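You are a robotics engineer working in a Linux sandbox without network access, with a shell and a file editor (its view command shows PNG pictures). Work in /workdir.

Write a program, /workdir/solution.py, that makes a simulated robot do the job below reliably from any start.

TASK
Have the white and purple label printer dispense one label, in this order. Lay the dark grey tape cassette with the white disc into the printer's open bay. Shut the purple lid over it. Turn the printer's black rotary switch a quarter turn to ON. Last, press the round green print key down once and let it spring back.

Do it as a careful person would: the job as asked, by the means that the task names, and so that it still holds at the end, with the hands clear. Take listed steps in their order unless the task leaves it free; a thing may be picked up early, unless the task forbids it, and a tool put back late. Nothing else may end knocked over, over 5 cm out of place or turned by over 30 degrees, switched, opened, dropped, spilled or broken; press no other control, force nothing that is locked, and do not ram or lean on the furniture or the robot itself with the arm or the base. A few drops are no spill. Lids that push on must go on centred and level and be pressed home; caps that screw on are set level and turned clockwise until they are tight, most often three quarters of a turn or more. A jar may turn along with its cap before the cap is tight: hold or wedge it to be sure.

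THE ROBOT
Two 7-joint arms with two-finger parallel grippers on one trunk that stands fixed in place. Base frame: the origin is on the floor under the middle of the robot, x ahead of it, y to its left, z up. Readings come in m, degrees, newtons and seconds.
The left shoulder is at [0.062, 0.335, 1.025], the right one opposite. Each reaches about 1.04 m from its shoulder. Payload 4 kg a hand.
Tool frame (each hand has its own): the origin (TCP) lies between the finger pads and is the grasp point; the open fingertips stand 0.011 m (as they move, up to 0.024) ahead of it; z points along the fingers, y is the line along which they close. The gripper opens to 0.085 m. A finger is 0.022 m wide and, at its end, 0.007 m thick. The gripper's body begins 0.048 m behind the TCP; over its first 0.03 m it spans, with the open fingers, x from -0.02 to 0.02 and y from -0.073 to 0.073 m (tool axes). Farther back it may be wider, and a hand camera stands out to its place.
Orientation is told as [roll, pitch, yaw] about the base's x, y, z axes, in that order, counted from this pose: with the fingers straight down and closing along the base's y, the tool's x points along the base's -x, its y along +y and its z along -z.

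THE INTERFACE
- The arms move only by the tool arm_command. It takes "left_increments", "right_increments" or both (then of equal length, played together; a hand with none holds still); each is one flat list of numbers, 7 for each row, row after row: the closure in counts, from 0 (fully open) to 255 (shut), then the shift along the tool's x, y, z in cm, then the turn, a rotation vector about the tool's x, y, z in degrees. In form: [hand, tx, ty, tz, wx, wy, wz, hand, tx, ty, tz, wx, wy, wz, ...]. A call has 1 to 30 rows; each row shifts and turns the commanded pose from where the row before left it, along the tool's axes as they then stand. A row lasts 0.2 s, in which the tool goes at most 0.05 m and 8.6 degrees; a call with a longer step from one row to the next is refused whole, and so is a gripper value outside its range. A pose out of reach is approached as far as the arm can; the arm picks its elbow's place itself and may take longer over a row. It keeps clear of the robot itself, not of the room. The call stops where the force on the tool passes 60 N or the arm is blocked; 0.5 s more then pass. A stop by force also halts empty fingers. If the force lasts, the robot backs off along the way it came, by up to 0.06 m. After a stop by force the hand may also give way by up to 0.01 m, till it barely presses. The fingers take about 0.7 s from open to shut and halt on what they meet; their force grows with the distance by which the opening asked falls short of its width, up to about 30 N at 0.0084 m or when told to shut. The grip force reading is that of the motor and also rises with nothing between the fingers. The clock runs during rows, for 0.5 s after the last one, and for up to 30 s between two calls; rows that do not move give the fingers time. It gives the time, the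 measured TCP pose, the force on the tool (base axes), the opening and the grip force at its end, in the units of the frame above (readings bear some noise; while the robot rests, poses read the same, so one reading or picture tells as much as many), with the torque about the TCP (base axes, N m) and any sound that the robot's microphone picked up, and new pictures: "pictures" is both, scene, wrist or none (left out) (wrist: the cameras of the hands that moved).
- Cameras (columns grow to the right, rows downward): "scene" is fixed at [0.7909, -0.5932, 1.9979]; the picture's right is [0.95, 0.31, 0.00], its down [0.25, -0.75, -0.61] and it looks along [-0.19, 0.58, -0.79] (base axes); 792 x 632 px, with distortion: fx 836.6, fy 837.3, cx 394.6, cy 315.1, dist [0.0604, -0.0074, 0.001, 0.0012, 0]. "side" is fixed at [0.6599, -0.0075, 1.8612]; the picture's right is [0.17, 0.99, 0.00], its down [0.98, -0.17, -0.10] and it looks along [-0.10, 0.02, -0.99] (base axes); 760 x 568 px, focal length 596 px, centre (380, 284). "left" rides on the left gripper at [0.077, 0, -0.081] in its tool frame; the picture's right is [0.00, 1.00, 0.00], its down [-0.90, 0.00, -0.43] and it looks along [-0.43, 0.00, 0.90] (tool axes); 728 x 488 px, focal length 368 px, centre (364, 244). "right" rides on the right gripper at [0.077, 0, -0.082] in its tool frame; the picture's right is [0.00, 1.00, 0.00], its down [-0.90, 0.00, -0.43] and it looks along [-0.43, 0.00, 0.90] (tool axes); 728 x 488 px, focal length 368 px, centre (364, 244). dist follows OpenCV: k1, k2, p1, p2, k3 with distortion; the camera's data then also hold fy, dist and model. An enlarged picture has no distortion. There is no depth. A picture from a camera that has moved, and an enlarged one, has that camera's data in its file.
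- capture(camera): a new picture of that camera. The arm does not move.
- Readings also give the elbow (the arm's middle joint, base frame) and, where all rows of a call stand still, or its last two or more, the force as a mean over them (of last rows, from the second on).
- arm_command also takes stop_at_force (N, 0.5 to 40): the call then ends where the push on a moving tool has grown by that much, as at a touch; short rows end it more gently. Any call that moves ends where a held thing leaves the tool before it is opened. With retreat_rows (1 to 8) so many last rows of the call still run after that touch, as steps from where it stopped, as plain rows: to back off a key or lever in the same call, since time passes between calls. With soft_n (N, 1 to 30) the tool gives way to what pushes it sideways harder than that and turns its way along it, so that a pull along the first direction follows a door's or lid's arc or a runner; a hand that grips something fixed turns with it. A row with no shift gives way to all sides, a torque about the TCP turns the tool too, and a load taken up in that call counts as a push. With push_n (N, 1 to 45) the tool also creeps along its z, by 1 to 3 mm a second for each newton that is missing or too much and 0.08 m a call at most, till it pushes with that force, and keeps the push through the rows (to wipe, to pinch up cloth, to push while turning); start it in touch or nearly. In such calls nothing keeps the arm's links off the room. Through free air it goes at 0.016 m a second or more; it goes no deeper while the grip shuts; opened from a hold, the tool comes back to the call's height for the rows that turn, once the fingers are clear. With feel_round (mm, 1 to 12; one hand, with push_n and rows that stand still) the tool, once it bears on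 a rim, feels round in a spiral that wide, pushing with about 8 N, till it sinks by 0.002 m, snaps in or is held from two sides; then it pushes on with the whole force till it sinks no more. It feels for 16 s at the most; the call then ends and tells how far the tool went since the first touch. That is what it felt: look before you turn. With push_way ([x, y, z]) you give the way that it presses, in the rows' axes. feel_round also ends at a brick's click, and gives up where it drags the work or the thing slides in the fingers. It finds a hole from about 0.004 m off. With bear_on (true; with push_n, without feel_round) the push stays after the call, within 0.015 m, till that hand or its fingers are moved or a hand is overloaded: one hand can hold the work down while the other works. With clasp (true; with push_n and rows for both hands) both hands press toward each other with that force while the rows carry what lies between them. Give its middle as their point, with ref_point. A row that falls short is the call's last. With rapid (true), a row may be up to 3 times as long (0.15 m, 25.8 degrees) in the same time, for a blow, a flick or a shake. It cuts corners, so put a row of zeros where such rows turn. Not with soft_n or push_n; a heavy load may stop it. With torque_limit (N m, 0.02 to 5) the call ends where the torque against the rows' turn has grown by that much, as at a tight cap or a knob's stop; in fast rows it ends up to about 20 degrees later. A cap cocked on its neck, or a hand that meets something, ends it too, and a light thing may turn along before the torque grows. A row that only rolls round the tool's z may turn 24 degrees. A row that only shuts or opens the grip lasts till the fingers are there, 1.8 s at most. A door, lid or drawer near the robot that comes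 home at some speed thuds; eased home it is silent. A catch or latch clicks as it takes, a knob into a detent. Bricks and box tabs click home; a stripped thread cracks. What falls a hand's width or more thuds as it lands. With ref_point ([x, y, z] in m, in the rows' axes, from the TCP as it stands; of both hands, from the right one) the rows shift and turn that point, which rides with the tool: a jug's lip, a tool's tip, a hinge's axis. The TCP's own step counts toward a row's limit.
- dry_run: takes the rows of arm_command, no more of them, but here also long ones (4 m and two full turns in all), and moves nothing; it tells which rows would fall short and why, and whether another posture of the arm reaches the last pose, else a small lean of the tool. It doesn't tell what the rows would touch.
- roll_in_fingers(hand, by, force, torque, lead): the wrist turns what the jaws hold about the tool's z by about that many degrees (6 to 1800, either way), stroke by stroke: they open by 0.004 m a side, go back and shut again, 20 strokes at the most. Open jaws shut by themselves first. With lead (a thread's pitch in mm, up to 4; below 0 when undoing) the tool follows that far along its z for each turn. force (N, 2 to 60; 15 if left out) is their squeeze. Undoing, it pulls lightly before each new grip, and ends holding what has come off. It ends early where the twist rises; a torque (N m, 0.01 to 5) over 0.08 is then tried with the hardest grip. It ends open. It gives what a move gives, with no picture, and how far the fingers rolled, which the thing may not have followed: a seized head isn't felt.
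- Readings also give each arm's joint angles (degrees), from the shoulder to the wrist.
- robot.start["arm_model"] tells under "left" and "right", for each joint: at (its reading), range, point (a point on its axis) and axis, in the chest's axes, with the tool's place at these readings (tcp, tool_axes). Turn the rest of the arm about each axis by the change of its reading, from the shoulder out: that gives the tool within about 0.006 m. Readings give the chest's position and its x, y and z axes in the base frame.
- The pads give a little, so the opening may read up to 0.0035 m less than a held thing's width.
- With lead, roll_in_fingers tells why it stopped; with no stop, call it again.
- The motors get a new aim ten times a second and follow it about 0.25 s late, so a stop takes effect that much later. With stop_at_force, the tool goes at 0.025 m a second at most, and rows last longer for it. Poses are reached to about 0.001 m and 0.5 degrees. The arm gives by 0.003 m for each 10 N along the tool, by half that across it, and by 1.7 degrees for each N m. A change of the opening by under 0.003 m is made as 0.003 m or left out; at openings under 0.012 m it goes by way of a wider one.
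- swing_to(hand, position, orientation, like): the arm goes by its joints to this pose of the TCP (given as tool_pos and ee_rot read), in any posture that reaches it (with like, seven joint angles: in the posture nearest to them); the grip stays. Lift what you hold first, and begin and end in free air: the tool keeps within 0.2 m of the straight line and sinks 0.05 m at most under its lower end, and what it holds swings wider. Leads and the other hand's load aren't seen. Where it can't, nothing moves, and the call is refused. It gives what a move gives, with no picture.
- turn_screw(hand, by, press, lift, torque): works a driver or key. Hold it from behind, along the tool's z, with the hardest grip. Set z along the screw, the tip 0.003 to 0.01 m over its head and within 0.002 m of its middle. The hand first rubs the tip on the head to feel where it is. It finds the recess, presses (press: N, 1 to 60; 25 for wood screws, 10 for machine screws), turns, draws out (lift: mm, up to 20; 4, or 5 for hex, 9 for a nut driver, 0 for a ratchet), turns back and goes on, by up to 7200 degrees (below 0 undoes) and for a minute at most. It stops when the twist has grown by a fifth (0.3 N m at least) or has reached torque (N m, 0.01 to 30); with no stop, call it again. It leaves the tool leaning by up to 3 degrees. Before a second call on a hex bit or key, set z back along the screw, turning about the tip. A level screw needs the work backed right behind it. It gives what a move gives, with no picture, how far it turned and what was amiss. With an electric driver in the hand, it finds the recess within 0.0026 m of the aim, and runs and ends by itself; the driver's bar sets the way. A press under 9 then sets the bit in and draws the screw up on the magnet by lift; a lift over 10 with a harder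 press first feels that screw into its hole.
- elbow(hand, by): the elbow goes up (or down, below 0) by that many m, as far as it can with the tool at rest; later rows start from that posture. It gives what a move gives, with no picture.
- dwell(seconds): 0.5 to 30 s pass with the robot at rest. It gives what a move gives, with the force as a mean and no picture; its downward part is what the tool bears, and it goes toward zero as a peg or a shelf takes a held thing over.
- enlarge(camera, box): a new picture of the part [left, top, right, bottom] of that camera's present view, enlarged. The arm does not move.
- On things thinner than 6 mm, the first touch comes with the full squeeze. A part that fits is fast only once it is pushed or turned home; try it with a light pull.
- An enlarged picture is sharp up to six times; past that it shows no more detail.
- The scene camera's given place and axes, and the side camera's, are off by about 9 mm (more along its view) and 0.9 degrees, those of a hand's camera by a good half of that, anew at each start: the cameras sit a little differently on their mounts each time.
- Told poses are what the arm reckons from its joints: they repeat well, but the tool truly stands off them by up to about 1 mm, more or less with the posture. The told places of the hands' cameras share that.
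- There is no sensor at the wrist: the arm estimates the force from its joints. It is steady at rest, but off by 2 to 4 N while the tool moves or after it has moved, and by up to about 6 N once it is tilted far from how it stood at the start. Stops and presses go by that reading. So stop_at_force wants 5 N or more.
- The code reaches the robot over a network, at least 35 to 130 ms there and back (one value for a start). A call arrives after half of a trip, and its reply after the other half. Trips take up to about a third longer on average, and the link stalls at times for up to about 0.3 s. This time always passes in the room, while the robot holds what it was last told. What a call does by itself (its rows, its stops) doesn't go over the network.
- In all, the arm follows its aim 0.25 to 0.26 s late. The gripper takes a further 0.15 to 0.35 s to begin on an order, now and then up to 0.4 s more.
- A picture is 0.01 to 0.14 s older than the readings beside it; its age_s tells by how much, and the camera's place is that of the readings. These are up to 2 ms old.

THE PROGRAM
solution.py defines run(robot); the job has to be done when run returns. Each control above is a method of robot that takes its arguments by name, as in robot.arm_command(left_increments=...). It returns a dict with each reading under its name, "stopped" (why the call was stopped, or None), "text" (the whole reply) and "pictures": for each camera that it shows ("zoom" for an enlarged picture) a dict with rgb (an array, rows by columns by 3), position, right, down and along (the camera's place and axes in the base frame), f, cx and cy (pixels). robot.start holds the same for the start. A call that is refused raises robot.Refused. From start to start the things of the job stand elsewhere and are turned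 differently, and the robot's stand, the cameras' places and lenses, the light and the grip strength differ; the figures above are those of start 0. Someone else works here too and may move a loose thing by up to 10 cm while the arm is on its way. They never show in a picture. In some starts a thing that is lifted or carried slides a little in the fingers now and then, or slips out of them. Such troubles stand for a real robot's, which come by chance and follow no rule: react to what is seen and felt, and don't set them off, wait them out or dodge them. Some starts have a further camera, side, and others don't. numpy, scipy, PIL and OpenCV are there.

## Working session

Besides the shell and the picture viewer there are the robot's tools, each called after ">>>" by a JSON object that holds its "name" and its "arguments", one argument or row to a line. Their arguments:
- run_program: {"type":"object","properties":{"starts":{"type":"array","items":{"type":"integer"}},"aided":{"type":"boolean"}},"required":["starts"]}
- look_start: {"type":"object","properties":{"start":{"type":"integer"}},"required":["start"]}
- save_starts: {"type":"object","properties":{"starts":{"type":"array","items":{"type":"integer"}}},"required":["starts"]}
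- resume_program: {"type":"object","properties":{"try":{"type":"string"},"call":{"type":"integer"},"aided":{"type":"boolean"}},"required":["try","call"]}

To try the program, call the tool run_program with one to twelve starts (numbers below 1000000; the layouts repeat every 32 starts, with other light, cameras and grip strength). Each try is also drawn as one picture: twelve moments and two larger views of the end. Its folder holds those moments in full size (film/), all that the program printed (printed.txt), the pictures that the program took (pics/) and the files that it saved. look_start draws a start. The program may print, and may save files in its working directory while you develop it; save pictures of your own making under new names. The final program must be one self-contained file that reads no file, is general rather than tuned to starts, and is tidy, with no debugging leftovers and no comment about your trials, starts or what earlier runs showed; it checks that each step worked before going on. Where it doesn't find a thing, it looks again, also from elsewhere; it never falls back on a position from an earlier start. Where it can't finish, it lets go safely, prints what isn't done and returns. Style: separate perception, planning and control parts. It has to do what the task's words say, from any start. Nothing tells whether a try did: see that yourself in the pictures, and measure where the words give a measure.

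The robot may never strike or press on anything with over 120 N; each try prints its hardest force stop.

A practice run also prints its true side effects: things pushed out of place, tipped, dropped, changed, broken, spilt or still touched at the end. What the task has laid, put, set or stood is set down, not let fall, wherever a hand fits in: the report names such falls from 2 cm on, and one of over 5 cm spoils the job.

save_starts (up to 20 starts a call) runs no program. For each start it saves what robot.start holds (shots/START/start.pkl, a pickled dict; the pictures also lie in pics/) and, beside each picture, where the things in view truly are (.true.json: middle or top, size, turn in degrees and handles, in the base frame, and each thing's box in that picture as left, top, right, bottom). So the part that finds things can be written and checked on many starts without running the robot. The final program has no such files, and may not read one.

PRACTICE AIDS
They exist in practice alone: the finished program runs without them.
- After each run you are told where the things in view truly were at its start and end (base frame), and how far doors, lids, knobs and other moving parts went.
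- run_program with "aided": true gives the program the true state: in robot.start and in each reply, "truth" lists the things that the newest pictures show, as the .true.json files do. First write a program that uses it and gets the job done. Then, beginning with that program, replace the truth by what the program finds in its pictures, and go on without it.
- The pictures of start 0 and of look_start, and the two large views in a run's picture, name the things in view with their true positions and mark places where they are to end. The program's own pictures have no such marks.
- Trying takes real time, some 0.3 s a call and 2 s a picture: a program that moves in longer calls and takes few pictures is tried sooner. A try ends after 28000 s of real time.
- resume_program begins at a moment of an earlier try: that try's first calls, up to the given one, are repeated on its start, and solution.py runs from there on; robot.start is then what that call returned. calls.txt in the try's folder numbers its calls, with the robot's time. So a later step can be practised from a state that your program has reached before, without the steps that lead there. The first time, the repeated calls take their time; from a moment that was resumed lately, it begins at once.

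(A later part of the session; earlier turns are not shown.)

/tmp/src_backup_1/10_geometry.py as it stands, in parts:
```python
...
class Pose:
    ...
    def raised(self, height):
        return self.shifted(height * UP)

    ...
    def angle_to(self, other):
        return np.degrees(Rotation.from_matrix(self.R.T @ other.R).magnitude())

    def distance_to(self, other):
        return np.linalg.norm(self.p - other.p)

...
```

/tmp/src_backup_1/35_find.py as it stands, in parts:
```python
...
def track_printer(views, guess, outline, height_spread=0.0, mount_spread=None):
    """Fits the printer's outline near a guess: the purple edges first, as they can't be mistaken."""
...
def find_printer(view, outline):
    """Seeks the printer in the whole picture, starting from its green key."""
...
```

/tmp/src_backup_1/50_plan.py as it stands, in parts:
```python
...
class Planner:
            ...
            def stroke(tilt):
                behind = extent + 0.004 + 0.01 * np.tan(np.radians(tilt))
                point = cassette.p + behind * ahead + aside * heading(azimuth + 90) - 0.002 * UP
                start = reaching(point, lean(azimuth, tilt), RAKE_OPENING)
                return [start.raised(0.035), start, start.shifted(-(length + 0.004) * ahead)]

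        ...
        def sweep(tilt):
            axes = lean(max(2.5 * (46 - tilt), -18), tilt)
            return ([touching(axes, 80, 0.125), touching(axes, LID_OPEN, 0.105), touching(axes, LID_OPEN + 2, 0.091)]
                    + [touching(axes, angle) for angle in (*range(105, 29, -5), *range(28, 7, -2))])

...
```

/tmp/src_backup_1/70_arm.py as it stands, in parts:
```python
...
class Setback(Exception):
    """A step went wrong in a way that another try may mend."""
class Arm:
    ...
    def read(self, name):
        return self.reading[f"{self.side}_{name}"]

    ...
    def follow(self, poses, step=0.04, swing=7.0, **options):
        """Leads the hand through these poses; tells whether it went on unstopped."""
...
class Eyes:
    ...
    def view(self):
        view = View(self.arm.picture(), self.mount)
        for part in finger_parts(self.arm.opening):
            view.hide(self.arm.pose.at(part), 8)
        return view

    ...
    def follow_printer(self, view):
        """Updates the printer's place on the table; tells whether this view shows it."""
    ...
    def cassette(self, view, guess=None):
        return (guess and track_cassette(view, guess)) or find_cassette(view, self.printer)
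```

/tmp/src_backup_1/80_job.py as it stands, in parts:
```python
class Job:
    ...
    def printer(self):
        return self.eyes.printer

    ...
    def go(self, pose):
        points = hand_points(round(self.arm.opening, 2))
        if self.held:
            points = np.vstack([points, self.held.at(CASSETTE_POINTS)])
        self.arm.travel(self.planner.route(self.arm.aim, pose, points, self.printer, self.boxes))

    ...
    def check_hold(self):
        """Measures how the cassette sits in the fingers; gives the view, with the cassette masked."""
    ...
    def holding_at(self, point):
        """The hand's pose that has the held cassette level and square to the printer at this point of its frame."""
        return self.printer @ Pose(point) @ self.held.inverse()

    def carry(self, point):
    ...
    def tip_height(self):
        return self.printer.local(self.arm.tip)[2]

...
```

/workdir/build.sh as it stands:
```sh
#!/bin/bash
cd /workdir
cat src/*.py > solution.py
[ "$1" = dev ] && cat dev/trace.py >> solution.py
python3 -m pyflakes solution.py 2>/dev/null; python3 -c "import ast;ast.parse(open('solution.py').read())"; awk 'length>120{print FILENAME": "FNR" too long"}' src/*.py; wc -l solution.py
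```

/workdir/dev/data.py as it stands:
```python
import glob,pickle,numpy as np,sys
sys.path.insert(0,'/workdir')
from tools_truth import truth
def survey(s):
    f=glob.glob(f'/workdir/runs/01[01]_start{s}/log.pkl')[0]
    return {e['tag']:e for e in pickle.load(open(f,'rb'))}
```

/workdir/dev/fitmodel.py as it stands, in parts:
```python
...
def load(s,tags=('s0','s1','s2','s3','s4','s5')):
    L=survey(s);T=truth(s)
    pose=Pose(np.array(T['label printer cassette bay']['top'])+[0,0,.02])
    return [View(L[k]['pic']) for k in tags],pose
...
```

```bash
cd /workdir && cat src/50_plan.py src/70_arm.py
```

```text
# ------------------------------------------------------------------ planning

WORK_REACH = 0.705
FULL_REACH = 0.718
LEAST_REACH = 0.27
ROOM = 0.004
GRIP_DEPTH = 0.0075
FORECOURT = np.array([PRINTER_FRONT - 0.06, 0.0, TABLE_LEVEL + CASSETTE_HEIGHT / 2])
RAKE_OPENING = 0.02
SWITCH_OPENING = 0.045


class Failure(Exception):
    """A step can't be done."""


def points_over(parts):
    """Points all over convex parts that are given by their corners."""
    return np.vstack([np.linspace(a, b, 8) for part in parts for a, b in combinations(part, 2)])


CASSETTE_POINTS = points_over([CASSETTE_BODY])


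@lru_cache
def hand_points(opening):
    return points_over(finger_parts(opening) + HAND_BODY)


def clearance(points, printer, boxes):
    """How near the points come to the table, or to these boxes in the printer's frame."""
    local = printer.local(points)
    gaps = np.maximum(boxes[:, 0, None] - local, local - boxes[:, 1, None]).clip(min=0)
    return min(np.sqrt(np.sum(gaps ** 2, axis=-1).min()), local[:, 2].min() - TABLE_LEVEL)


def between(start, end, share):
    rotation = Rotation.from_matrix(start.R.T @ end.R).as_rotvec()
    return start.nudged(share * np.concatenate([start.local(end.p), rotation]))


def reaching(point, axes, opening=0.0):
    """The pose with these axes that has the fingertips' low corner on the point."""
    return Pose(point - axes @ low_corner(opening), axes)


def hover(pose):
    return pose.nudged([0, 0, -0.02, 0, 0, 0]).raised(0.04)


@dataclass
class Grasp:
    pose: Pose
    opening: float
    fits_bay: bool


class Planner:
    """Chooses poses that the arm reaches and that keep the hand off the printer.

    The hand leans no more than it must: the stretched arm then keeps its elbow in.
    """

    def __init__(self, shoulder):
        self.shoulder = shoulder

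    def stretch(self, pose):
        return np.linalg.norm(pose.at((0, 0, -WRIST_BEHIND)) - self.shoulder)

    def reaches(self, pose, reach=WORK_REACH):
        wrist = pose.at((0, 0, -WRIST_BEHIND))
        return LEAST_REACH < self.stretch(pose) < reach and -0.55 < wrist[1] / self.shoulder[1] < 1

    def azimuth(self, point):
        """A way to lean toward the point that suits the arm."""
        ahead = point - self.shoulder
        return 0.7 * np.degrees(np.arctan2(ahead[1], ahead[0]))

    def least_tilt(self, poses_at, tilts, reach=WORK_REACH):
        return next((tilt for tilt in tilts if all(self.reaches(pose, reach) for pose in poses_at(tilt))), None)

    def viewpoint(self, target, azimuth, tilt, roll=0.0, distance=0.14):
        """A pose that points the fingers at the target, as near to the one asked as the arm gets."""
        for change in sorted(range(-20, 80), key=abs):
            axes = lean(azimuth - 0.2 * max(change - 30, 0), tilt + 0.5 * change, roll)
            pose = Pose(target - (distance + 0.002 * max(change, 0)) * axes[:, 2], axes)
            if self.reaches(pose):
                return pose
        return None

    def route(self, start, goal, points, printer, boxes):
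        """A way from start to goal, arched as high as it takes to keep the points clear."""
        def gap(pose):
            return clearance(pose.at(points), printer, boxes)

        def arched(share, height):
            pose = between(start, goal, share).raised(height * min(1, 6 * share, 6 * (1 - share)))
            beyond = max(self.stretch(pose) - FULL_REACH, 0)
            return pose.shifted(beyond * unit(self.shoulder - pose.at((0, 0, -WRIST_BEHIND))))

        room = 0.8 * min(0.02, gap(start), gap(goal))
        if start.distance_to(goal) < 0.005 and start.angle_to(goal) < 5:
            return [goal]
        for height in np.arange(0, 0.19, 0.03):
            way = [arched(share, height) for share in np.linspace(0, 1, 13)[1:]]
            if all(gap(pose) >= room for pose in way):
                break
        return way

    def grasp(self, cassette, printer):
        """A grip on two sides of the cassette: one that can lay it into the bay, if there is such a one."""
        def gripping(frame, tilt, slide=0.0):
            point = np.array([slide, 0, CASSETTE_HEIGHT / 2 - GRIP_DEPTH])
            return frame @ reaching(point, lean(0, tilt), CASSETTE_WIDTH)

        options = []
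        for side, skew, tilt in product(range(0, 360, 90), (0, -15, 15), range(10, 66, 3)):
            frame = cassette @ Pose(R=turn("z", side + skew))
            if not self.reaches(gripping(frame, tilt)):
                continue
            fits_bay = skew == 0 and tilt >= 25 and self.reaches(gripping(printer.raised(0.015), tilt, 0.005))
            awkwardness = 0.3 * abs(wrap(frame.yaw + 5)) + tilt + 2 * abs(skew) + 100 * (not fits_bay)
            options += [(awkwardness + 1000 * abs(slide) + 1000 * (FULL_OPENING - opening),
                         Grasp(gripping(frame, tilt, slide), opening, fits_bay))
                        for slide, opening in product((0, -0.007, 0.007), (FULL_OPENING, 0.0745))
                        if skew == 0 or opening == FULL_OPENING]
        for _, grasp in sorted(options, key=lambda option: option[0]):
            if all(clearance(between(grasp.pose, hover(grasp.pose), share).at(hand_points(grasp.opening)), printer,
                             OPEN_PRINTER_BOXES) > ROOM for share in (0, 0.3, 0.6, 1)):
                return grasp
        return None

    def rake(self, cassette, printer):
        """Poses in which the fingertips come down behind the cassette and draw it away from the printer."""
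        body = cassette.at(CASSETTE_POINTS)
        options = []
        for azimuth, aside, length in product(range(-45, 46, 15), (0, -0.008, 0.008), (0.07, 0.1)):
            ahead = heading(azimuth)
            extent = np.max((body - cassette.p) @ ahead)

            def stroke(tilt):
                behind = extent + 0.004 + 0.01 * np.tan(np.radians(tilt))
                point = cassette.p + behind * ahead + aside * heading(azimuth + 90) - 0.002 * UP
                start = reaching(point, lean(azimuth, tilt), RAKE_OPENING)
                return [start.raised(0.035), start, start.shifted(-(length + 0.004) * ahead)]

            tilt = self.least_tilt(stroke, range(25, 58, 2), FULL_REACH)
            if tilt is None:
                continue
            above, start, end = stroke(tilt)
            hand_room = min(clearance(between(start, pose, share).at(hand_points(RAKE_OPENING)) + 0.003 * UP, printer,
                                      OPEN_PRINTER_BOXES) for pose in (above, end) for share in (0, 0.3, 0.6, 1))
            rooms = [clearance(body - share * length * ahead + 0.01 * UP, printer, OPEN_PRINTER_BOXES)
                     for share in (0, 0.25, 0.5, 0.75, 1)]
            if hand_room > ROOM and min(rooms) > 0.5 * rooms[0]:
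                grasp = self.grasp(cassette.shifted(-length * ahead), printer)
                options.append((100 * (grasp is None) + 0.5 * tilt + 1000 * abs(aside) + 100 * length
                                - 1000 * (min(hand_room, 0.01) + min(*rooms, 0.02)), [above, start, end]))
        if not options:
            raise Failure("there is no room for the fingers round the cassette")
        return min(options, key=lambda option: option[0])[1]

    def lid_sweep(self, printer):
        """The shut fingers' way over the open lid's edge and down with it."""
        def touching(axes, angle, radius=LID_LENGTH):
            if angle > np.degrees(np.arccos(np.hypot(*axes[:2, 2]))):
                return printer @ Pose(lid_point(angle, radius) - axes @ (-PAD_HALF_WIDTH, 0, 0.012), axes)
            return printer @ reaching(lid_point(angle + 1.5, radius - 0.012), axes)

        def sweep(tilt):
            axes = lean(max(2.5 * (46 - tilt), -18), tilt)
            return ([touching(axes, 80, 0.125), touching(axes, LID_OPEN, 0.105), touching(axes, LID_OPEN + 2, 0.091)]
                    + [touching(axes, angle) for angle in (*range(105, 29, -5), *range(28, 7, -2))])

        tilt = self.least_tilt(sweep, range(46, 64), 0.712)
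        if tilt is None:
            raise Failure("the lid is out of reach")
        return sweep(tilt)

    def switch_stroke(self, printer, bearing):
        """Poses that take the switch's bar, as nearly in line as the arm allows, and turn it toward ON."""
        def gripping(azimuth, tilt):
            point = SWITCH_PIVOT + 0.0004 * (tilt - 45) * heading(azimuth) + (SWITCH_SKIRT + 0.002) * UP
            return printer @ reaching(point, lean(azimuth, tilt), 0.012)

        for first in np.arange(min(bearing, 20), bearing - 50, -2):
            last = first - 35 if first > 0 else SWITCH_ON - 2
            tilt = self.least_tilt(lambda tilt: [gripping(first, tilt), gripping(last, tilt)], range(35, 59))
            if tilt is not None:
                return [gripping(azimuth, tilt) for azimuth in np.linspace(first, last, 10)]
        raise Failure("the switch is out of reach")

    def pressing(self, point):
        """The pose in which the shut fingertips touch the point."""
        azimuth = self.azimuth(point)
        tilt = self.least_tilt(lambda tilt: [reaching(point + 0.02 * UP, lean(azimuth, tilt))], range(30, 60))
        if tilt is None:
            raise Failure("the printer is out of reach")
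        return reaching(point, lean(azimuth, tilt))


# ------------------------------------------------------------------- control

HARDEST_PRESS = 52.0


class Setback(Exception):
    """A step went wrong in a way that another try may mend."""


class Arm:
    """Moves one hand and keeps its latest readings."""

    def __init__(self, robot, side):
        self.robot, self.side = robot, side
        self.reading = robot.start
        self.aim = self.pose
        self.closure = 0
        self.clicks = 0
        joints = robot.start["arm_model"][side]["point"]
        chest = Pose(robot.start["chest position"], np.transpose(robot.start["chest axes"]))
        self.shoulder = chest.at((*joints[0][:2], joints[1][2]))

    def read(self, name):
        return self.reading[f"{self.side}_{name}"]

    @property
    def pose(self):
        return Pose(self.read("tool_pos"), turn("xyz", self.read("ee_rot")) @ np.diag([-1.0, 1.0, -1.0]))

    @property
    def opening(self):
        return self.read("gripper_width")

    @property
    def push(self):
        return self.read("contact_force")[2]

    @property
    def tip(self):
        return self.pose.at(low_corner(self.opening))

    def follow(self, poses, step=0.04, swing=7.0, **options):
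        """Leads the hand through these poses; tells whether it went on unstopped."""
        rows = []
        for pose in poses:
            count = int(max(self.aim.distance_to(pose) / step, self.aim.angle_to(pose) / swing)) + 1
            for remaining in range(count, 0, -1):
                ahead = between(self.aim, pose, 1 / remaining)
                rotation = Rotation.from_matrix(self.aim.R.T @ ahead.R).as_rotvec(degrees=True)
                rows.append([self.closure, *100 * self.aim.local(ahead.p), *rotation])
                self.aim = ahead
        for first in range(0, len(rows), 30):
            options[f"{self.side}_increments"] = np.round(rows[first:first + 30], 4).ravel().tolist()
            self.reading = self.robot.arm_command(**options)
            self.clicks += "click" in self.reading["text"]
            if self.reading["stopped"]:
                self.aim = self.pose
                return False
        return True

    def travel(self, poses, **options):
        """Goes through free air, and makes up for what the hand is off at the end."""
        if not self.follow(poses, **options):
            raise Setback(f"the hand was stopped on its way ({self.reading['stopped']})")
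        if self.pose.angle_to(self.aim) > 1.2:
            self.aim = self.pose
        if self.pose.distance_to(poses[-1]) > 0.0015 or self.pose.angle_to(poses[-1]) > 1.2:
            self.aim = Pose(self.pose.p, self.aim.R)
            self.follow(poses[-1:], **options)

    def lift(self, height):
        self.follow([self.aim.raised(height)], step=0.015)

    def open_to(self, opening):
        if closure_for(opening) != self.closure:
            self.closure = closure_for(opening)
            self.follow([self.aim])

    def picture(self):
        self.follow([self.aim], pictures="wrist")
        return self.reading["pictures"][self.side]

    def press(self, is_home, deepest):
        """Presses straight down in steps till is_home(), then two steps more, and backs off the same way.

        Under load the arm gives both up and outward, so the aim is drawn in to match.
        """
        start, spot = self.aim, self.pose
        levers = spot.p - np.array([self.shoulder, self.read("elbow"), spot.at((0, 0, -WRIST_BEHIND))])
        give = np.cross(np.cross(levers, UP), levers).sum(axis=0)
        asked = sunk = steps_home = 0
        while steps_home < 2 and self.push < HARDEST_PRESS and sunk < deepest:
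            steps_home += is_home()
            asked += 0.0015 + 0.06 * max(asked - sunk, 0)
            if not self.follow([start.shifted(-sunk * UP - (asked - sunk) * give / give[2])]):
                break
            sunk = spot.p[2] - self.pose.p[2]
        home = steps_home > 0 or is_home()
        self.follow([start], step=0.01)
        return home


class Eyes:
    """Takes pictures, and keeps how the hand's camera truly sits and where the printer stands."""

    def __init__(self, robot, arm):
        self.robot, self.arm = robot, arm
        self.mount = Pose()
        self.printer = None
        self.outline = OPEN_PRINTER_OUTLINE

    def view(self):
        view = View(self.arm.picture(), self.mount)
        for part in finger_parts(self.arm.opening):
            view.hide(self.arm.pose.at(part), 8)
        return view

    def room_views(self):
        """New views from the room's cameras, then those from before the arms moved."""
        first = self.robot.start["pictures"]
        cameras = [camera for camera in ("side", "scene") if camera in first]
        for camera in cameras:
            yield View(self.robot.capture(camera=camera)["pictures"][camera])
        for camera in cameras:
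            yield View(first[camera])

    def calibrate(self, views):
        """Fits the camera's seat and the printer's place together to views from several sides."""
        fit = track_printer(views, self.printer, self.outline, 0.02, [0.004, 0.004, 0.007, 0.008, 0.008, 0.008])
        if fit is None or fit.share < 0.75:
            return False
        self.printer, self.mount = fit.pose, fit.mount
        return True

    def follow_printer(self, view):
        """Updates the printer's place on the table; tells whether this view shows it."""
        fit = track_printer([view], self.printer, self.outline)
        found = fit is None and find_printer(view, self.outline)
        if found:
            fit = track_printer([view], found.raised(self.printer.p[2] - found.p[2]), self.outline)
        if fit:
            self.printer = fit.pose
        return fit is not None

    def cassette(self, view, guess=None):
        return (guess and track_cassette(view, guess)) or find_cassette(view, self.printer)
```

```bash
cd /workdir && cat src/80_job.py; cat dev/trace.py
```

```text
class Job:
    """The steps of the job, done with the left hand. Each looks first, and checks its result."""

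    def __init__(self, robot):
        self.arm, self.idle_arm = Arm(robot, "left"), Arm(robot, "right")
        self.eyes = Eyes(robot, self.arm)
        self.planner = Planner(self.arm.shoulder)
        self.boxes = OPEN_PRINTER_BOXES
        self.last_seen = None
        self.held = None

    @property
    def printer(self):
        return self.eyes.printer

    def attempt(self, step, tries):
        for _ in range(tries):
            try:
                return step()
            except Setback as setback:
                print(f"Setback: {setback}.")
                self.let_go()
        raise Failure(f"{tries} tries went wrong")

    def go(self, pose):
        points = hand_points(round(self.arm.opening, 2))
        if self.held:
            points = np.vstack([points, self.held.at(CASSETTE_POINTS)])
        self.arm.travel(self.planner.route(self.arm.aim, pose, points, self.printer, self.boxes))

    def look_at(self, target, tilt=25.0, distance=0.16):
        """A view of the target from the open hand; None where the arm can't get one."""
        pose = self.planner.viewpoint(target, self.planner.azimuth(target), tilt, distance=distance)
        if pose is None:
            return None
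        self.arm.open_to(FULL_OPENING)
        self.go(pose)
        return self.eyes.view()

    def get_ready(self):
        """Swings the idle arm out of the way and turns the working hand's camera to the top."""
        idle, shoulder = self.idle_arm, Pose(self.idle_arm.shoulder)
        x, y, _ = shoulder.local(idle.pose.p)
        inward = max(np.degrees(np.arctan2(y, x)), 0)
        idle.follow([shoulder @ Pose(R=turn("z", -angle)) @ shoulder.inverse() @ idle.pose
                     for angle in np.linspace(0, inward, 6)])
        self.arm.follow([self.arm.pose @ Pose(R=turn("z", -roll)) for roll in (90, 180)], swing=23)

    def outlooks(self):
        """Views of the whole table: from the room's cameras, then from the raised hand."""
        yield from self.eyes.room_views()
        self.arm.open_to(FULL_OPENING)
        for azimuth, tilt in ((-20, 55), (-45, 55), (0, 55), (-20, 35)):
            ahead = self.arm.shoulder + (0.55, -0.25, 0.17)
            self.arm.travel([Pose(ahead, lean(azimuth, tilt))])
            yield self.eyes.view()

    def seek_printer(self):
        return next(filter(None, (find_printer(view, self.eyes.outline) for view in self.outlooks())), None)

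    def survey(self):
        """Finds the printer, and calibrates the hand's camera on it."""
        self.eyes.printer = self.seek_printer()
        view = self.printer and self.look_at(self.printer.at(PRINTER_MIDDLE), distance=0.2)
        closer = view and find_printer(view, self.eyes.outline)
        if not closer:
            raise Setback("the printer wasn't found within reach")
        self.eyes.printer = closer
        views = []
        for angles in ((-10, 45, 40), (10, 62, 0), (-10, 45, -40), (0, 40, 0), (-15, 25, 0)):
            pose = self.planner.viewpoint(self.printer.at(PRINTER_MIDDLE), *angles)
            if pose:
                self.go(pose)
                views.append(self.eyes.view())
        if len(views) < 3 or not self.eyes.calibrate(views):
            raise Setback("the views of the printer don't agree")

    def inspect_printer(self):
        """A close view of the whole printer, which also updates its place."""
        for tilt in (35, 45, 25):
            view = self.look_at(self.printer.at(PRINTER_MIDDLE), tilt, 0.14)
            if view and self.eyes.follow_printer(view):
                return view
            found = self.seek_printer()
            if found:
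                self.eyes.printer = found.raised(self.printer.p[2] - found.p[2])
        raise Failure("the printer is lost from sight")

    def cassette_hints(self):
        """Rough places of the cassette, the cheapest to get first."""
        yield self.last_seen
        for view in self.eyes.room_views():
            yield self.eyes.cassette(view)
        for x, y in ((-0.08, -0.03), (-0.25, 0), (-0.22, -0.2), (-0.03, -0.2), (-0.22, 0.15), (-0.03, 0.15)):
            view = self.look_at(self.printer.at((x, y, TABLE_LEVEL)), distance=0.28)
            yield view and self.eyes.cassette(view)

    def seek_cassette(self):
        for hint in filter(None, self.cassette_hints()):
            lowest = self.printer.p[2] + TABLE_LEVEL + CASSETTE_HEIGHT / 2
            for tilt in (25, 40):
                view = self.look_at(np.append(hint.p[:2], max(hint.p[2], lowest)), tilt)
                cassette = view and self.eyes.cassette(view, hint)
                if cassette:
                    self.last_seen = cassette
                    return levelled(cassette)
        raise Setback("the cassette wasn't found")

    def load_cassette(self):
        self.inspect_printer()
        for _ in range(5):
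            cassette = self.seek_cassette()
            if in_bay(cassette, self.printer):
                return self.seat()
            grasp = self.planner.grasp(cassette, self.printer)
            if grasp is None:
                self.rake(cassette)
                continue
            self.pick(cassette, grasp)
            if grasp.fits_bay:
                self.lay_into_bay()
            else:
                self.set_down()
        raise Setback("the cassette hasn't come to lie in the bay")

    def confirm(self, cassette, tolerance):
        """Looks again at the cassette from where the hand is, and gives its place if it is still there."""
        seen = self.eyes.cassette(self.eyes.view(), cassette)
        self.last_seen = seen or self.last_seen
        if seen is None or seen.distance_to(cassette) > tolerance or abs(wrap(seen.yaw - cassette.yaw)) > 5:
            raise Setback("the cassette isn't where it was")
        return levelled(seen)

    def rake(self, cassette):
        above, start, end = self.planner.rake(cassette, self.printer)
        self.confirm(cassette, 0.005)
        self.arm.open_to(RAKE_OPENING)
        self.go(above)
        self.arm.travel([start], step=0.005, stop_at_force=8)
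        self.arm.follow([end], step=0.005, stop_at_force=12)
        self.arm.follow([between(self.arm.aim, above, 0.1)])
        self.arm.lift(0.04)
        self.last_seen = cassette.shifted(end.p - start.p)

    def pick(self, cassette, grasp):
        self.arm.open_to(grasp.opening)
        self.go(hover(grasp.pose))
        seen = self.confirm(cassette, 0.006)
        self.arm.travel([seen @ cassette.inverse() @ grasp.pose], step=0.005, stop_at_force=8)
        self.confirm(seen, 0.004)
        self.arm.open_to(0)
        if not CASSETTE_WIDTH - 0.005 < self.arm.opening < CASSETTE_WIDTH + (0.002 if grasp.fits_bay else 0.012):
            raise Setback("the fingers missed the cassette's sides")
        self.held = gripped(seen, self.arm.pose)
        self.arm.lift(0.018)
        self.check_hold()

    def check_hold(self):
        """Measures how the cassette sits in the fingers; gives the view, with the cassette masked."""
        view = self.eyes.view()
        if self.arm.opening < CASSETTE_WIDTH - 0.008:
            raise Setback("the cassette has slipped out of the fingers")
        seen = self.eyes.cassette(view, self.last_seen.shifted(self.arm.pose.at(self.held.p) - self.last_seen.p))
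        if seen:
            self.last_seen, self.held = seen, gripped(seen, self.arm.pose)
        view.hide((self.arm.pose @ self.held).at(CASSETTE_BODY))
        return view

    def holding_at(self, point):
        """The hand's pose that has the held cassette level and square to the printer at this point of its frame."""
        return self.printer @ Pose(point) @ self.held.inverse()

    def carry(self, point):
        pose = self.holding_at(point)
        if not self.planner.reaches(pose, FULL_REACH):
            raise Setback("the cassette has turned too far in the fingers")
        before = self.arm.pose
        try:
            self.go(pose)
        finally:
            self.last_seen = self.arm.pose @ before.inverse() @ self.last_seen

    def lay_into_bay(self):
        over_bay = np.array([0, 0, CASSETTE_HEIGHT / 2 + 0.012])
        self.carry(FORECOURT + 0.018 * UP)
        self.carry((*FORECOURT[:2], over_bay[2]))
        for _ in range(5):
            if not self.eyes.follow_printer(self.check_hold()):
                raise Setback("the printer isn't where it was")
            pose = self.holding_at(over_bay)
            if pose.distance_to(self.arm.pose) < 0.0015 and pose.angle_to(self.arm.pose) < 3:
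                break
            self.carry(over_bay)
        self.arm.follow([self.arm.aim.raised(-self.tip_height() - 0.002)], step=0.003, stop_at_force=7)
        self.check_hold()
        if not in_bay(self.last_seen, self.printer):
            raise Setback("the cassette has caught on the bay's rim")
        self.release()

    def set_down(self):
        """Sets the held cassette down in front of the printer."""
        self.check_hold()
        self.go(self.holding_at(FORECOURT + 0.018 * UP))
        self.arm.follow([self.holding_at(FORECOURT - 0.003 * UP)], step=0.003, stop_at_force=7)
        self.last_seen = self.arm.pose @ self.held
        self.release()

    def release(self):
        self.held = None
        self.arm.open_to(min(self.arm.opening + 0.01, FULL_OPENING))
        self.arm.follow([hover(self.arm.aim)], step=0.015)

    def let_go(self):
        """Leaves the hand empty and off the things."""
        if self.held and self.arm.opening > CASSETTE_WIDTH - 0.008:
            self.arm.lift(0.015)
            with suppress(Setback):
                return self.set_down()
        self.release()

    def press_on(self, point, is_home, deepest):
        """Presses with the shut fingertips on a point of the printer's frame."""
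        pose = self.planner.pressing(self.printer.at(point))
        self.arm.open_to(0)
        self.go(pose.raised(0.02))
        self.arm.travel([pose.raised(0.003)], step=0.005, stop_at_force=8)
        home = self.arm.press(is_home, 0.003 + deepest)
        self.arm.lift(0.03)
        return home

    def tip_height(self):
        return self.printer.local(self.arm.tip)[2]

    def seat(self):
        """Presses the cassette down onto the bay's floor."""
        seated = BAY_FLOOR + CASSETTE_HEIGHT
        top = self.printer.local(self.last_seen.p)[2] + CASSETTE_HEIGHT / 2 + 0.003
        self.press_on((0, 0, top), lambda: self.tip_height() < seated + 0.0025 and self.arm.push > 10,
                      top - seated + 0.005)
        cassette = self.eyes.cassette(self.inspect_printer(), self.last_seen)
        if cassette is None or self.printer.local(cassette.at(CASSETTE_BODY))[:, 2].max() > 0.001:
            raise Setback("the cassette isn't flat on the bay's floor")

    def shut_lid(self):
        sweep = self.planner.lid_sweep(self.printer)
        clicks = self.arm.clicks
        self.arm.open_to(0)
        self.go(sweep[0])
        self.arm.travel(sweep[1:2])
        self.arm.follow(sweep[2:], step=0.008)
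        latched = self.arm.press(lambda: self.arm.clicks > clicks, 0.016) or self.arm.push > HARDEST_PRESS
        self.arm.lift(0.03)
        self.eyes.outline = PRINTER_OUTLINE
        if not (lid_covers_bay(self.inspect_printer(), self.printer) and latched):
            raise Setback("the lid hasn't latched")
        self.boxes = PRINTER_BOXES

    def turn_switch(self):
        for _ in range(4):
            view = self.inspect_printer()
            bearing = switch_bearing(view, self.printer)
            if bearing is None:
                raise Setback("the switch's mark can't be made out")
            if bearing < SWITCH_ON + 8 and lamp_lit(view, self.printer):
                return
            stroke = self.planner.switch_stroke(self.printer, bearing)
            self.arm.open_to(SWITCH_OPENING)
            self.go(stroke[0].raised(0.03))
            self.arm.travel(stroke[:1], step=0.005, stop_at_force=8)
            self.arm.open_to(0)
            if self.arm.opening < 0.005:
                raise Setback("the fingers missed the switch")
            self.arm.follow(stroke[1:])
            self.arm.open_to(SWITCH_OPENING)
            self.arm.lift(0.03)
        raise Setback("the switch hasn't come to ON")

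    def print_label(self):
        clicks = self.arm.clicks
        pressed = self.press_on(KEY_TOP, lambda: self.arm.clicks > clicks, KEY_TRAVEL + 0.003)
        for _ in range(3):
            if label_out(self.inspect_printer(), self.printer):
                return
        if pressed:
            raise Failure("the key was pressed, but no label is to be seen")
        raise Setback("the key didn't go down")

    def withdraw(self):
        with suppress(Setback):
            self.look_at(self.printer.at(PRINTER_MIDDLE), 35, 0.25)


def run(robot):
    job = Job(robot)
    steps = [("find the printer", job.survey, 3),
             ("lay the cassette into the bay", job.load_cassette, 8),
             ("shut the lid", job.shut_lid, 3),
             ("turn the switch to ON", job.turn_switch, 2),
             ("press the print key", job.print_label, 2)]
    try:
        job.get_ready()
        while steps:
            job.attempt(*steps[0][1:])
            steps.pop(0)
        print("The label is out.")
    except (Failure, robot.Refused) as failure:
        print(f"Stopped, as {failure}. Not done: {', '.join(name for name, _, _ in steps)}.")
        with suppress(robot.Refused):
            job.let_go()
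    if job.printer:
        job.withdraw()


# ---- development tracing
import sys as _sys, pickle as _pk, time as _time
_plain_run = run
class _Proxy:
    def __init__(s, r):
        s.r = r; s.start = r.start; s.Refused = r.Refused; s.f = open('trace.txt', 'w'); s.n = 0; s.views = []; s.job = None
    def log(s, *a): print(*a, file=s.f, flush=True)
    def where(s):
        f = _sys._getframe(2); out = []
        while f:
            if f.f_code.co_name not in ('run', 'attempt', 'follow', '<module>', '<genexpr>') and f.f_code.co_filename == _plain_run.__code__.co_filename: out.append(f.f_code.co_name)
            f = f.f_back
        return '/'.join(out[::-1][:4])
    def truth(s, d):
        if d.get('truth') and d.get('pictures'):
            s.log('      T', '; '.join(f"{t['name'].split()[-1]} " + (str(t['now']) if 'now' in t else f"{t.get('centre', t.get('top'))} {t.get('tilt','')} {t.get('yaw')}") for t in d['truth'] if t['name'].split()[-1] in ('cassette', 'lid', 'switch', 'key', 'bay') and 'ceil' not in t['name']))
    def arm_command(s, **k):
        d = s.r.arm_command(**k); s.n += 1
        h = 'left' if 'left_increments' in k else 'right'
        R = turn('xyz', d[h + '_ee_rot']) @ np.diag([-1., 1, -1]); z = R[:, 2]
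        s.log(s.n, f"t{d['clock']}", s.where(), f"r{len(k[h + '_increments']) // 7}", d[h + '_tool_pos'], f"az{np.degrees(np.arctan2(z[1], z[0])):.1f} t{np.degrees(np.arccos(-z[2])):.1f}", 'F', d[h + '_contact_force'], 'w', d[h + '_gripper_width'], 'q', [round(x) for x in d[h + '_joint angles']], 'el', np.round(d[h + '_elbow'], 2).tolist(), d['stopped'] or '', *[l for l in d['text'].split('\n') if not l.startswith(('left', 'right', 'chest', 'clock', 'stopped', 'truth')) and 'pics/' not in l and l.strip()])
        s.truth(d)
        return d
    def capture(s, **k):
        d = s.r.capture(**k); s.n += 1; s.log(s.n, 'capture', k); s.truth(d); return d
def _p(p): return None if p is None else f"{np.round(p.p, 4).tolist()} yaw {p.yaw:.1f} slope {p.slope:.1f}"
def _spy(P, owner, name, show):
    get = (lambda: owner[name]) if isinstance(owner, dict) else (lambda: getattr(owner, name))
    old = get()
    def new(*a, **k):
        r = old(*a, **k); P.log('      >', name, show(r, a)); return r
    owner.__setitem__(name, new) if isinstance(owner, dict) else setattr(owner, name, new)
def run(robot):
    P = _Proxy(robot); G = globals()
    _spy(P, G, 'track_printer', lambda r, a: r and f"{_p(r.pose)} share {r.share:.2f} n {r.count}")
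    _spy(P, Eyes, 'cassette', lambda r, a: _p(r))
    for n in ('switch_bearing', 'lamp_lit', 'label_out', 'lid_covers_bay'): _spy(P, G, n, lambda r, a: r)
    old = Eyes.view
    def view(self):
        v = old(self); a = self.arm
        P.views.append(dict(n=P.n, where=P.where(), p=a.pose.p, R=a.pose.R, w=a.opening, pic=dict(a.reading['pictures'][a.side]), truth=a.reading.get('truth'), mount=(self.mount.p, self.mount.R), printer=self.printer and (self.printer.p, self.printer.R)))
        return v
    Eyes.view = view
    t0 = _time.process_time()
    try: _plain_run(P)
    finally:
        _pk.dump(P.views, open('views.pkl', 'wb')); P.log('cpu', _time.process_time() - t0)
```

```bash
cd /workdir && cp -r src /tmp/src_backup_1 && cat dev/pl.py dev/t6.py dev/sum.py dev/acc.py && python3 - <<'E'
import json,glob,numpy as np
for s in range(20):
    f=glob.glob(f'shots/{s}/pics/*scene*.true.json')
    if not f: continue
    d=json.load(open(f[0]))
    d=d if isinstance(d,list) else d.get('things',d)
    c=[t for t in d if 'cassette' in t['name'] and 'bay' not in t['name']]
    b=[t for t in d if t['name'].split()[-1]=='bay']
    if c and b:
        cp=np.array(c[0].get('centre',c[0].get('top')));bp=np.array(b[0].get('centre',b[0].get('top')))
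        print(s,bp[:2],np.round(cp-bp,3)[:2],c[0].get('yaw'),b[0].get('yaw'))
    else: print(s,[t['name'] for t in d])
E
```

```text
import sys,time;sys.path.insert(0,'/workdir/dev')
for f in ('00_head','10_geometry','20_outline','25_things','30_view','35_find','50_plan'): exec(open(f'/workdir/src/{f}.py').read())
from data import *
def hview(e,mount=Pose()):
    v=View(e['pic'],mount)
    for part in finger_parts(e['w']): v.hide(Pose(e['p'],e['R']).at(part),8)
    return v
from pl import *
from multiprocessing import Pool
PL=Planner(np.array([0.06,0.33,1.025]))
S=[]
for s in range(20):
    T=truth(s);S.append((np.array(T['label printer cassette bay']['top'])+[0,0,.02],np.array(T['tape cassette']['centre'])))
def one(i):
    rng=np.random.default_rng(i)
    bay,c=S[(5,15)[i%2] if i<300 else rng.integers(20)];rel=c-bay
    bay=np.array([rng.choice([.83,.88]),rng.choice([.01,.06,.11]),.94])
    P=Pose(bay);C=Pose(bay+rel+rng.uniform(0,.11)*heading(rng.uniform(0,360)),turn('z',rng.uniform(0,90)))
    if clearance(C.at(CASSETTE_POINTS)+.01*UP,P,OPEN_PRINTER_BOXES)<.008 or P.local(C.p)[0]<-.35:return None
    tag=(bay[:2].tolist(),P.local(C.p)[:2].round(3).tolist(),round(C.yaw));out=''
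    for k in range(4):
        if PL.viewpoint(C.p,PL.azimuth(C.p),25,distance=.16) is None:return i<300,out+'V',tag
        g=PL.grasp(C,P)
        if g:return i<300,out+('g' if g.fits_bay else 's'),tag
        try:r=PL.rake(C,P)
        except Failure:return i<300,out+'X',tag
        C=C.shifted((r[2].p-r[1].p)*.95);out+='r'
    return i<300,out+'X',tag
if __name__=='__main__':
    from collections import Counter
    R=[r for r in Pool(8).map(one,range(700)) if r]
    print(Counter((r[0],r[1]) for r in R))
    for r in [r for r in R if r[1][-1] in 'XV'][:25]:print(r)
import sys,re,glob,numpy as np,ast
for d in sorted(sum((glob.glob(f'/workdir/runs/{a}*') for a in sys.argv[1:]),[]),key=lambda x:(x.split('/')[-1][:3],int(x.split('start')[1]))):
    L=open(d+'/trace.txt').read().split('\n');el=[];q=[];F={};ev=[];sh=[];slow=[];t0=0;py=None;none=0
    for l in L:
        m=re.match(r'(\d+) t([\d.]+) (\S*) r(\d+) (\[.*?\]) az(\S+) t(\S+) F (\[.*?\]) w (\S+) q (\[.*?\]) el (\[.*?\])(.*)',l)
        if m:
            w=m[3];t=float(m[2]);e=eval(m[11]);f=np.array(eval(m[8]))
            if e[1]>-0.15: el.append(e);q.append(eval(m[10]))
            k=w.split('/')[0][:4]+('P' if 'press' in w.split('/') else '');F[k]=max(F.get(k,0),np.linalg.norm(f))
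            if t-t0>0.2*int(m[4])*1.5+2.5 and int(m[4])>8: slow.append((int(m[1]),w.split('/')[1:2],round(t-t0,1)))
            t0=t
            if m[12].strip(): ev.append(f"{m[1]}:{w.split('/')[0][:4]}:{m[12].strip().replace('heard: ','')[:70]}")
        m=re.search(r'track_printer \[(.*?)\] yaw (\S+) .* share (\S+) n (\d+)',l)
        if m: sh.append((float(m[3]),int(m[4])));py=eval(m[1])[1]
        if 'track_printer None' in l: none+=1
    el=np.array(el);q=np.array(q);far=el[el[:,0]>0.27]
    print(d.split('/')[-1],f"wallgap {py+.42-far[:,1].max():.2f} q5 {q[:,4].min()}..{q[:,4].max()} q6 {q[:,5].min()}..{q[:,5].max()} q7 {q[:,6].min()}..{q[:,6].max()} share {min(s for s,n in sh)} n {min(n for s,n in sh)} none {none}",{k:int(v) for k,v in F.items() if v>6},ev,slow or '',L[-2][:9])
import sys,re,glob,numpy as np
rows=[]
for d in sorted(sum((glob.glob(f'/workdir/runs/{a}*') for a in sys.argv[1:]),[])):
    L=open(d+'/trace.txt').read().split('\n');w='';ev=[]
    for l in L:
        m=re.match(r'(\d+) t([\d.]+) (\S*) r',l)
        if m:w=m[3]
        if l.startswith('      T'):
            m=re.search(r'cassette (\[.*?\]) (\S+)',l);tc=np.array(eval(m[1])) if m else None;sl=m and m[2]
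            m=re.search(r'bay (\[.*?\])',l);tb=np.array(eval(m[1]))+[0,0,.02] if m else tb if 'tb' in dir() else None
        m=re.match(r'\s+> (cassette|track_printer) (\[.*?\])',l)
        if m and w.startswith('load'):
            k='hold' if 'lay_into' in w else 'insp' if 'inspect' in w and 'seat' not in w else 'seek' if 'seek' in w else None
            if k and tc is not None:ev.append((k,m[1],np.array(eval(m[2]))-(tc if m[1]=='cassette' else tb),tc-tb,sl))
    g=lambda k,n:[e for e in ev if e[0]==k and e[1]==n]
    r=[g('insp','track_printer')[-1][2],g('hold','track_printer')[0][2],g('hold','track_printer')[-1][2],g('hold','cassette')[-2][2],g('hold','cassette')[-1][3],g('seek','cassette')[-1][3]]
    rows.append(np.array(r)*1e3);print(d.split('/')[-1],' '.join(str(x.round(1)) for x in rows[-1]),g('seek','cassette')[-1][4],len(g('hold','track_printer')))
np.set_printoptions(precision=1,suppress=True);print('insp, fore, over, cas, placed, released');print(np.mean(rows,0).tolist().__repr__()[:0],np.mean(rows,0).T,np.std(rows,0).T,sep='\n')
0 [0.83 0.11] [-0.328  0.087] -89.0 -90.0
1 [0.83 0.06] [-0.265 -0.106] -120.0 -90.0
2 [0.88 0.06] [-0.163  0.052] -14.0 -90.0
3 [0.83 0.06] [-0.254  0.041] -174.0 -90.0
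4 [0.83 0.06] [-0.181 -0.04 ] 155.0 -90.0
5 [0.88 0.11] [-0.069 -0.184] -52.0 -90.0
6 [0.83 0.06] [-0.32  -0.004] 24.0 -90.0
7 [0.83 0.01] [-0.262 -0.084] 39.0 -90.0
8 [0.83 0.06] [-0.187  0.053] -100.0 -90.0
9 [0.83 0.01] [-0.318  0.081] -119.0 -90.0
10 [0.83 0.06] [-0.287  0.042] 13.0 -90.0
11 [0.88 0.06] [-0.257 -0.104] -23.0 -90.0
12 [0.83 0.06] [-0.163  0.074] 92.0 -90.0
13 [0.83 0.06] [-0.215  0.028] 163.0 -90.0
14 [0.83 0.11] [-0.285 -0.006] 102.0 -90.0
15 [0.83 0.11] [-0.05  -0.176] -76.0 -90.0
16 [0.83 0.01] [-0.291  0.003] 0.0 -90.0
17 [0.83 0.06] [-0.287  0.006] 126.0 -90.0
18 [0.83 0.11] [-0.161 -0.049] -169.0 -90.0
19 [0.83 0.11] [-0.279 -0.093] 155.0 -90.0
```

```bash
cd /workdir && python3 - <<'E'
import re
p='src/70_arm.py';s=open(p).read()
old=s[s.index('    def follow_printer(self, view):'):s.index('    def cassette(self, view, guess=None):')]
new='''    def locate_printer(self, view):
        """The printer's place on the table as this view shows it, or None."""
        fit = track_printer([view], self.printer, self.outline)
        found = fit is None and find_printer(view, self.outline)
        if found:
            fit = track_printer([view], found.raised(self.printer.p[2] - found.p[2]), self.outline)
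        return fit and fit.pose

'''
s=s.replace(old,new);open(p,'w').write(s)

p='src/80_job.py';s=open(p).read()
s=s.replace('''            if view and self.eyes.follow_printer(view):
                return view
''','''            seen = view and self.eyes.locate_printer(view)
            if seen:
                self.eyes.printer = seen
                return view
''')
s=s.replace('''    def cassette_hints(self):''','''    def check_printer(self, view):
        """Makes sure that the printer still stands where the last close view showed it."""
        seen = self.eyes.locate_printer(view)
        if seen is None or seen.distance_to(self.printer) > 0.005 or seen.angle_to(self.printer) > 4:
            self.eyes.printer = seen or self.printer
            raise Setback("the printer isn't where it was")

    def approach(self, pose):
        self.go(pose)
        self.check_printer(self.eyes.view())

    def cassette_hints(self):''')
old=s[s.index('        for _ in range(5):\n            if not self.eyes.follow_printer'):s.index('        self.arm.follow([self.arm.aim.raised(-self.tip_height()')]
new='''        self.check_printer(self.check_hold())
        for _ in range(4):
            self.carry(over_bay)
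            self.check_hold()
            pose = self.holding_at(over_bay)
            if pose.distance_to(self.arm.pose) < 0.0015 and pose.angle_to(self.arm.pose) < 3:
                break
'''
s=s.replace(old,new)
s=s.replace('''        self.go(pose.raised(0.02))
''','''        self.approach(pose.raised(0.02))
''')
s=s.replace('''        self.go(sweep[0])
''','''        self.approach(sweep[0])
''')
s=s.replace('''            self.go(stroke[0].raised(0.03))
''','''            self.approach(stroke[0].raised(0.03))
''')
open(p,'w').write(s)
E
./build.sh dev
```

```text
1218 solution.py
```

>>> {"name": "run_program", "arguments": {
  "starts": [16,18,19],
  "aided": true
}}

```text
start 16: the program ran to its end; ended at 198 s after 138 calls; force stops 0; side effects: none; picture: runs/015_start16/film.png
truly, at the start (base frame, m): tape cassette middle [0.539, 0.013, 0.888], turned 0.0 degrees; label printer cassette bay top [0.83, 0.01, 0.92], turned -90.0 degrees; label printer lid middle [0.887, 0.01, 0.984], turned to 110.0 degrees (shut 0.0, open 110.0); label printer switch middle [0.83, -0.075, 0.953], turned to 0.0 degrees (shut 0.0, open 90.0); label printer print key middle [0.755, -0.08, 0.921], slid to -0.0 (shut 0.0, open 0.005); ceiling light switch middle [0.48, 0.417, 1.2], turned to 7.0 degrees (shut -7.0, open 7.0); painted finger plate middle [0.57, -0.17, 0.884], turned 0.0 degrees; spliced lead middle [0.57, -0.25, 0.885], turned 5.0 degrees
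truly, at the end (base frame, m): tape cassette middle [0.833, 0.012, 0.928], turned 0.0 degrees; label printer cassette bay top [0.834, 0.012, 0.92], turned -92.0 degrees; label printer lid middle [0.83, 0.012, 0.943], turned to -0.0 degrees (shut 0.0, open 110.0); label printer switch middle [0.831, -0.073, 0.953], turned to 90.0 degrees (shut 0.0, open 90.0); label printer print key middle [0.755, -0.075, 0.921], slid to -0.0 (shut 0.0, open 0.005); label printer middle [0.803, -0.005, 0.91], turned -92.0 degrees; painted finger plate middle [0.57, -0.17, 0.884], turned 0.0 degrees; hot-air stand nozzle middle [0.702, -0.43, 1.153], slid to 0.0 (shut 0.0, open 0.1); spliced lead middle [0.57, -0.25, 0.885], turned 5.0 degrees; electric bench wire drawer middle [0.688, -0.09, 0.738], slid to 0.0 (shut 0.0, open 0.351); label printer cord middle [1.019, -0.102, 0.907]; ceiling light switch middle [0.48, 0.417, 1.2], turned to 7.0 degrees (shut -7.0, open 7.0); twelve volt bulb middle [0.6, -0.6, 0.906], turned -90.0 degrees
truly, parts that move: label printer lid turns from 0 (shut) to 110 (open) degrees: 110 at the start, 0 to 110 on the way, -0 at the end; label printer switch turns from 0 (shut) to 90 (open) degrees: 0 at the start, 0 to 90 on the way, 90 at the end; label printer print key slides from 0 (shut) to 5 (open) mm: -0 at the start, -0 to 5 on the way, -0 at the end; ceiling light switch turns from -7 (shut) to 7 (open) degrees: 7 at the start, 7 to 7 on the way, 7 at the end; hot-air stand nozzle slides from 0 (shut) to 100 (open) mm: 0 at the start, 0 to 0 on the way, 0 at the end; electric bench wire drawer slides from 0 (shut) to 351 (open) mm: 0 at the start, 0 to 0 on the way, 0 at the end; electric bench tape drawer slides from 0 (shut) to 351 (open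) mm: 0 at the start, 0 to 0 on the way, 0 at the end; hot-air stand dial turns from 0 (shut) to 120 (open) degrees: 0 at the start, 0 to 0 on the way, 0 at the end
The label is out.

start 18: the program ran to its end; ended at 132 s after 91 calls; force stops 0; side effects: none; picture: runs/015_start18/film.png
truly, at the start (base frame, m): tape cassette middle [0.669, 0.061, 0.888], turned -169.0 degrees; label printer cassette bay top [0.83, 0.11, 0.92], turned -90.0 degrees; label printer lid middle [0.887, 0.11, 0.984], turned to 110.0 degrees (shut 0.0, open 110.0); label printer switch middle [0.83, 0.025, 0.953], turned to 0.0 degrees (shut 0.0, open 90.0); label printer print key middle [0.755, 0.02, 0.921], slid to -0.0 (shut 0.0, open 0.005); spliced lead middle [0.57, -0.15, 0.885], turned 5.0 degrees; painted finger plate middle [0.57, -0.07, 0.884], turned 0.0 degrees; hot-air stand nozzle middle [0.702, -0.33, 1.153], slid to 0.0 (shut 0.0, open 0.1)
truly, at the end (base frame, m): tape cassette middle [0.829, 0.11, 0.928], turned -180.0 degrees; label printer cassette bay top [0.83, 0.11, 0.92], turned -90.0 degrees; label printer lid middle [0.887, 0.11, 0.984], turned to 110.0 degrees (shut 0.0, open 110.0); label printer switch middle [0.83, 0.025, 0.953], turned to 0.0 degrees (shut 0.0, open 90.0); label printer print key middle [0.755, 0.02, 0.921], slid to -0.0 (shut 0.0, open 0.005); label printer middle [0.8, 0.092, 0.91], turned -90.0 degrees; hot-air stand nozzle middle [0.702, -0.33, 1.153], slid to 0.0 (shut 0.0, open 0.1); painted finger plate middle [0.57, -0.07, 0.884], turned 0.0 degrees; parts packet middle [0.999, 0.1, 1.252], turned -90.0 degrees; parts packet middle [0.999, 0.004, 1.252], turned -89.0 degrees; spliced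 lead middle [0.57, -0.15, 0.885], turned 5.0 degrees; crimps drawer middle [1.026, 0.118, 1.257], slid to 0.0 (shut 0.0, open 0.1); twelve volt bulb middle [0.6, -0.5, 0.906], turned -90.0 degrees; parts packet middle [0.999, -0.053, 1.252], turned -90.0 degrees; parts packet middle [0.999, 0.004, 1.308], turned -91.0 degrees; relays drawer middle [1.026, 0.022, 1.257], slid to -0.0 (shut 0.0, open 0.1)
truly, parts that move: label printer lid turns from 0 (shut) to 110 (open) degrees: 110 at the start, 110 to 110 on the way, 110 at the end; label printer switch turns from 0 (shut) to 90 (open) degrees: 0 at the start, 0 to 0 on the way, 0 at the end; label printer print key slides from 0 (shut) to 5 (open) mm: -0 at the start, -0 to -0 on the way, -0 at the end; hot-air stand nozzle slides from 0 (shut) to 100 (open) mm: 0 at the start, 0 to 0 on the way, 0 at the end; crimps drawer slides from 0 (shut) to 100 (open) mm: 0 at the start, 0 to 0 on the way, 0 at the end; relays drawer slides from 0 (shut) to 100 (open) mm: -0 at the start, -0 to -0 on the way, -0 at the end; sleeves drawer slides from 0 (shut) to 100 (open) mm: -0 at the start, -0 to -0 on the way, -0 at the end; leds drawer slides from 0 (shut) to 100 (open) mm: -0 at the start, -0 to -0 on the way, -0 at the end
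Setback: the printer isn't where it was.
Setback: the printer isn't where it was.
Setback: the printer isn't where it was.
Stopped, as 3 tries went wrong. Not done: shut the lid, turn the switch to ON, press the print key.

start 19: the program ran to its end; ended at 196 s after 139 calls; force stops 0; side effects: none; picture: runs/015_start19/film.png
truly, at the start (base frame, m): tape cassette middle [0.551, 0.017, 0.888], turned 155.0 degrees; label printer cassette bay top [0.83, 0.11, 0.92], turned -90.0 degrees; label printer lid middle [0.887, 0.11, 0.984], turned to 110.0 degrees (shut 0.0, open 110.0); label printer switch middle [0.83, 0.025, 0.953], turned to 0.0 degrees (shut 0.0, open 90.0); label printer print key middle [0.755, 0.02, 0.921], slid to -0.0 (shut 0.0, open 0.005); ceiling light switch middle [0.48, 0.517, 1.2], turned to 7.0 degrees (shut -7.0, open 7.0); spliced lead middle [0.57, -0.15, 0.885], turned 5.0 degrees; hot-air stand nozzle middle [0.702, -0.33, 1.153], slid to 0.0 (shut 0.0, open 0.1); painted finger plate middle [0.57, -0.07, 0.884], turned 0.0 degrees
truly, at the end (base frame, m): tape cassette middle [0.833, 0.112, 0.928], turned 178.0 degrees; label printer cassette bay top [0.833, 0.112, 0.92], turned -92.0 degrees; label printer lid middle [0.829, 0.112, 0.943], turned to -0.0 degrees (shut 0.0, open 110.0); label printer switch middle [0.83, 0.027, 0.953], turned to 90.0 degrees (shut 0.0, open 90.0); label printer print key middle [0.755, 0.024, 0.921], slid to -0.0 (shut 0.0, open 0.005); label printer middle [0.802, 0.095, 0.91], turned -92.0 degrees; hot-air stand nozzle middle [0.702, -0.33, 1.153], slid to 0.0 (shut 0.0, open 0.1); painted finger plate middle [0.57, -0.07, 0.884], turned 0.0 degrees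; parts packet middle [0.999, 0.139, 1.252], turned -91.0 degrees; parts packet middle [0.999, 0.043, 1.252], turned -91.0 degrees; parts packet middle [0.999, 0.139, 1.308], turned -89.0 degrees; parts packet middle [0.999, 0.043, 1.308], turned -91.0 degrees; crimps drawer middle [1.026, 0.118, 1.257], slid to 0.0 (shut 0.0, open 0.1); spliced lead middle [0.57, -0.15, 0.885], turned 5.0 degrees; relays drawer middle [1.026, 0.022, 1.257], slid to -0.0 (shut 0.0, open 0.1); sleeves drawer middle [1.026, 0.214, 1.257], slid to -0.0 (shut 0.0, open 0.1)
truly, parts that move: label printer lid turns from 0 (shut) to 110 (open) degrees: 110 at the start, -0 to 110 on the way, -0 at the end; label printer switch turns from 0 (shut) to 90 (open) degrees: 0 at the start, 0 to 90 on the way, 90 at the end; label printer print key slides from 0 (shut) to 5 (open) mm: -0 at the start, -0 to 5 on the way, -0 at the end; ceiling light switch turns from -7 (shut) to 7 (open) degrees: 7 at the start, 7 to 7 on the way, 7 at the end; hot-air stand nozzle slides from 0 (shut) to 100 (open) mm: 0 at the start, 0 to 0 on the way, 0 at the end; crimps drawer slides from 0 (shut) to 100 (open) mm: 0 at the start, 0 to 0 on the way, 0 at the end; relays drawer slides from 0 (shut) to 100 (open) mm: -0 at the start, -0 to -0 on the way, -0 at the end; sleeves drawer slides from 0 (shut) to 100 (open) mm: -0 at the start, -0 to -0 on the way, -0 at the end
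The label is out.
```

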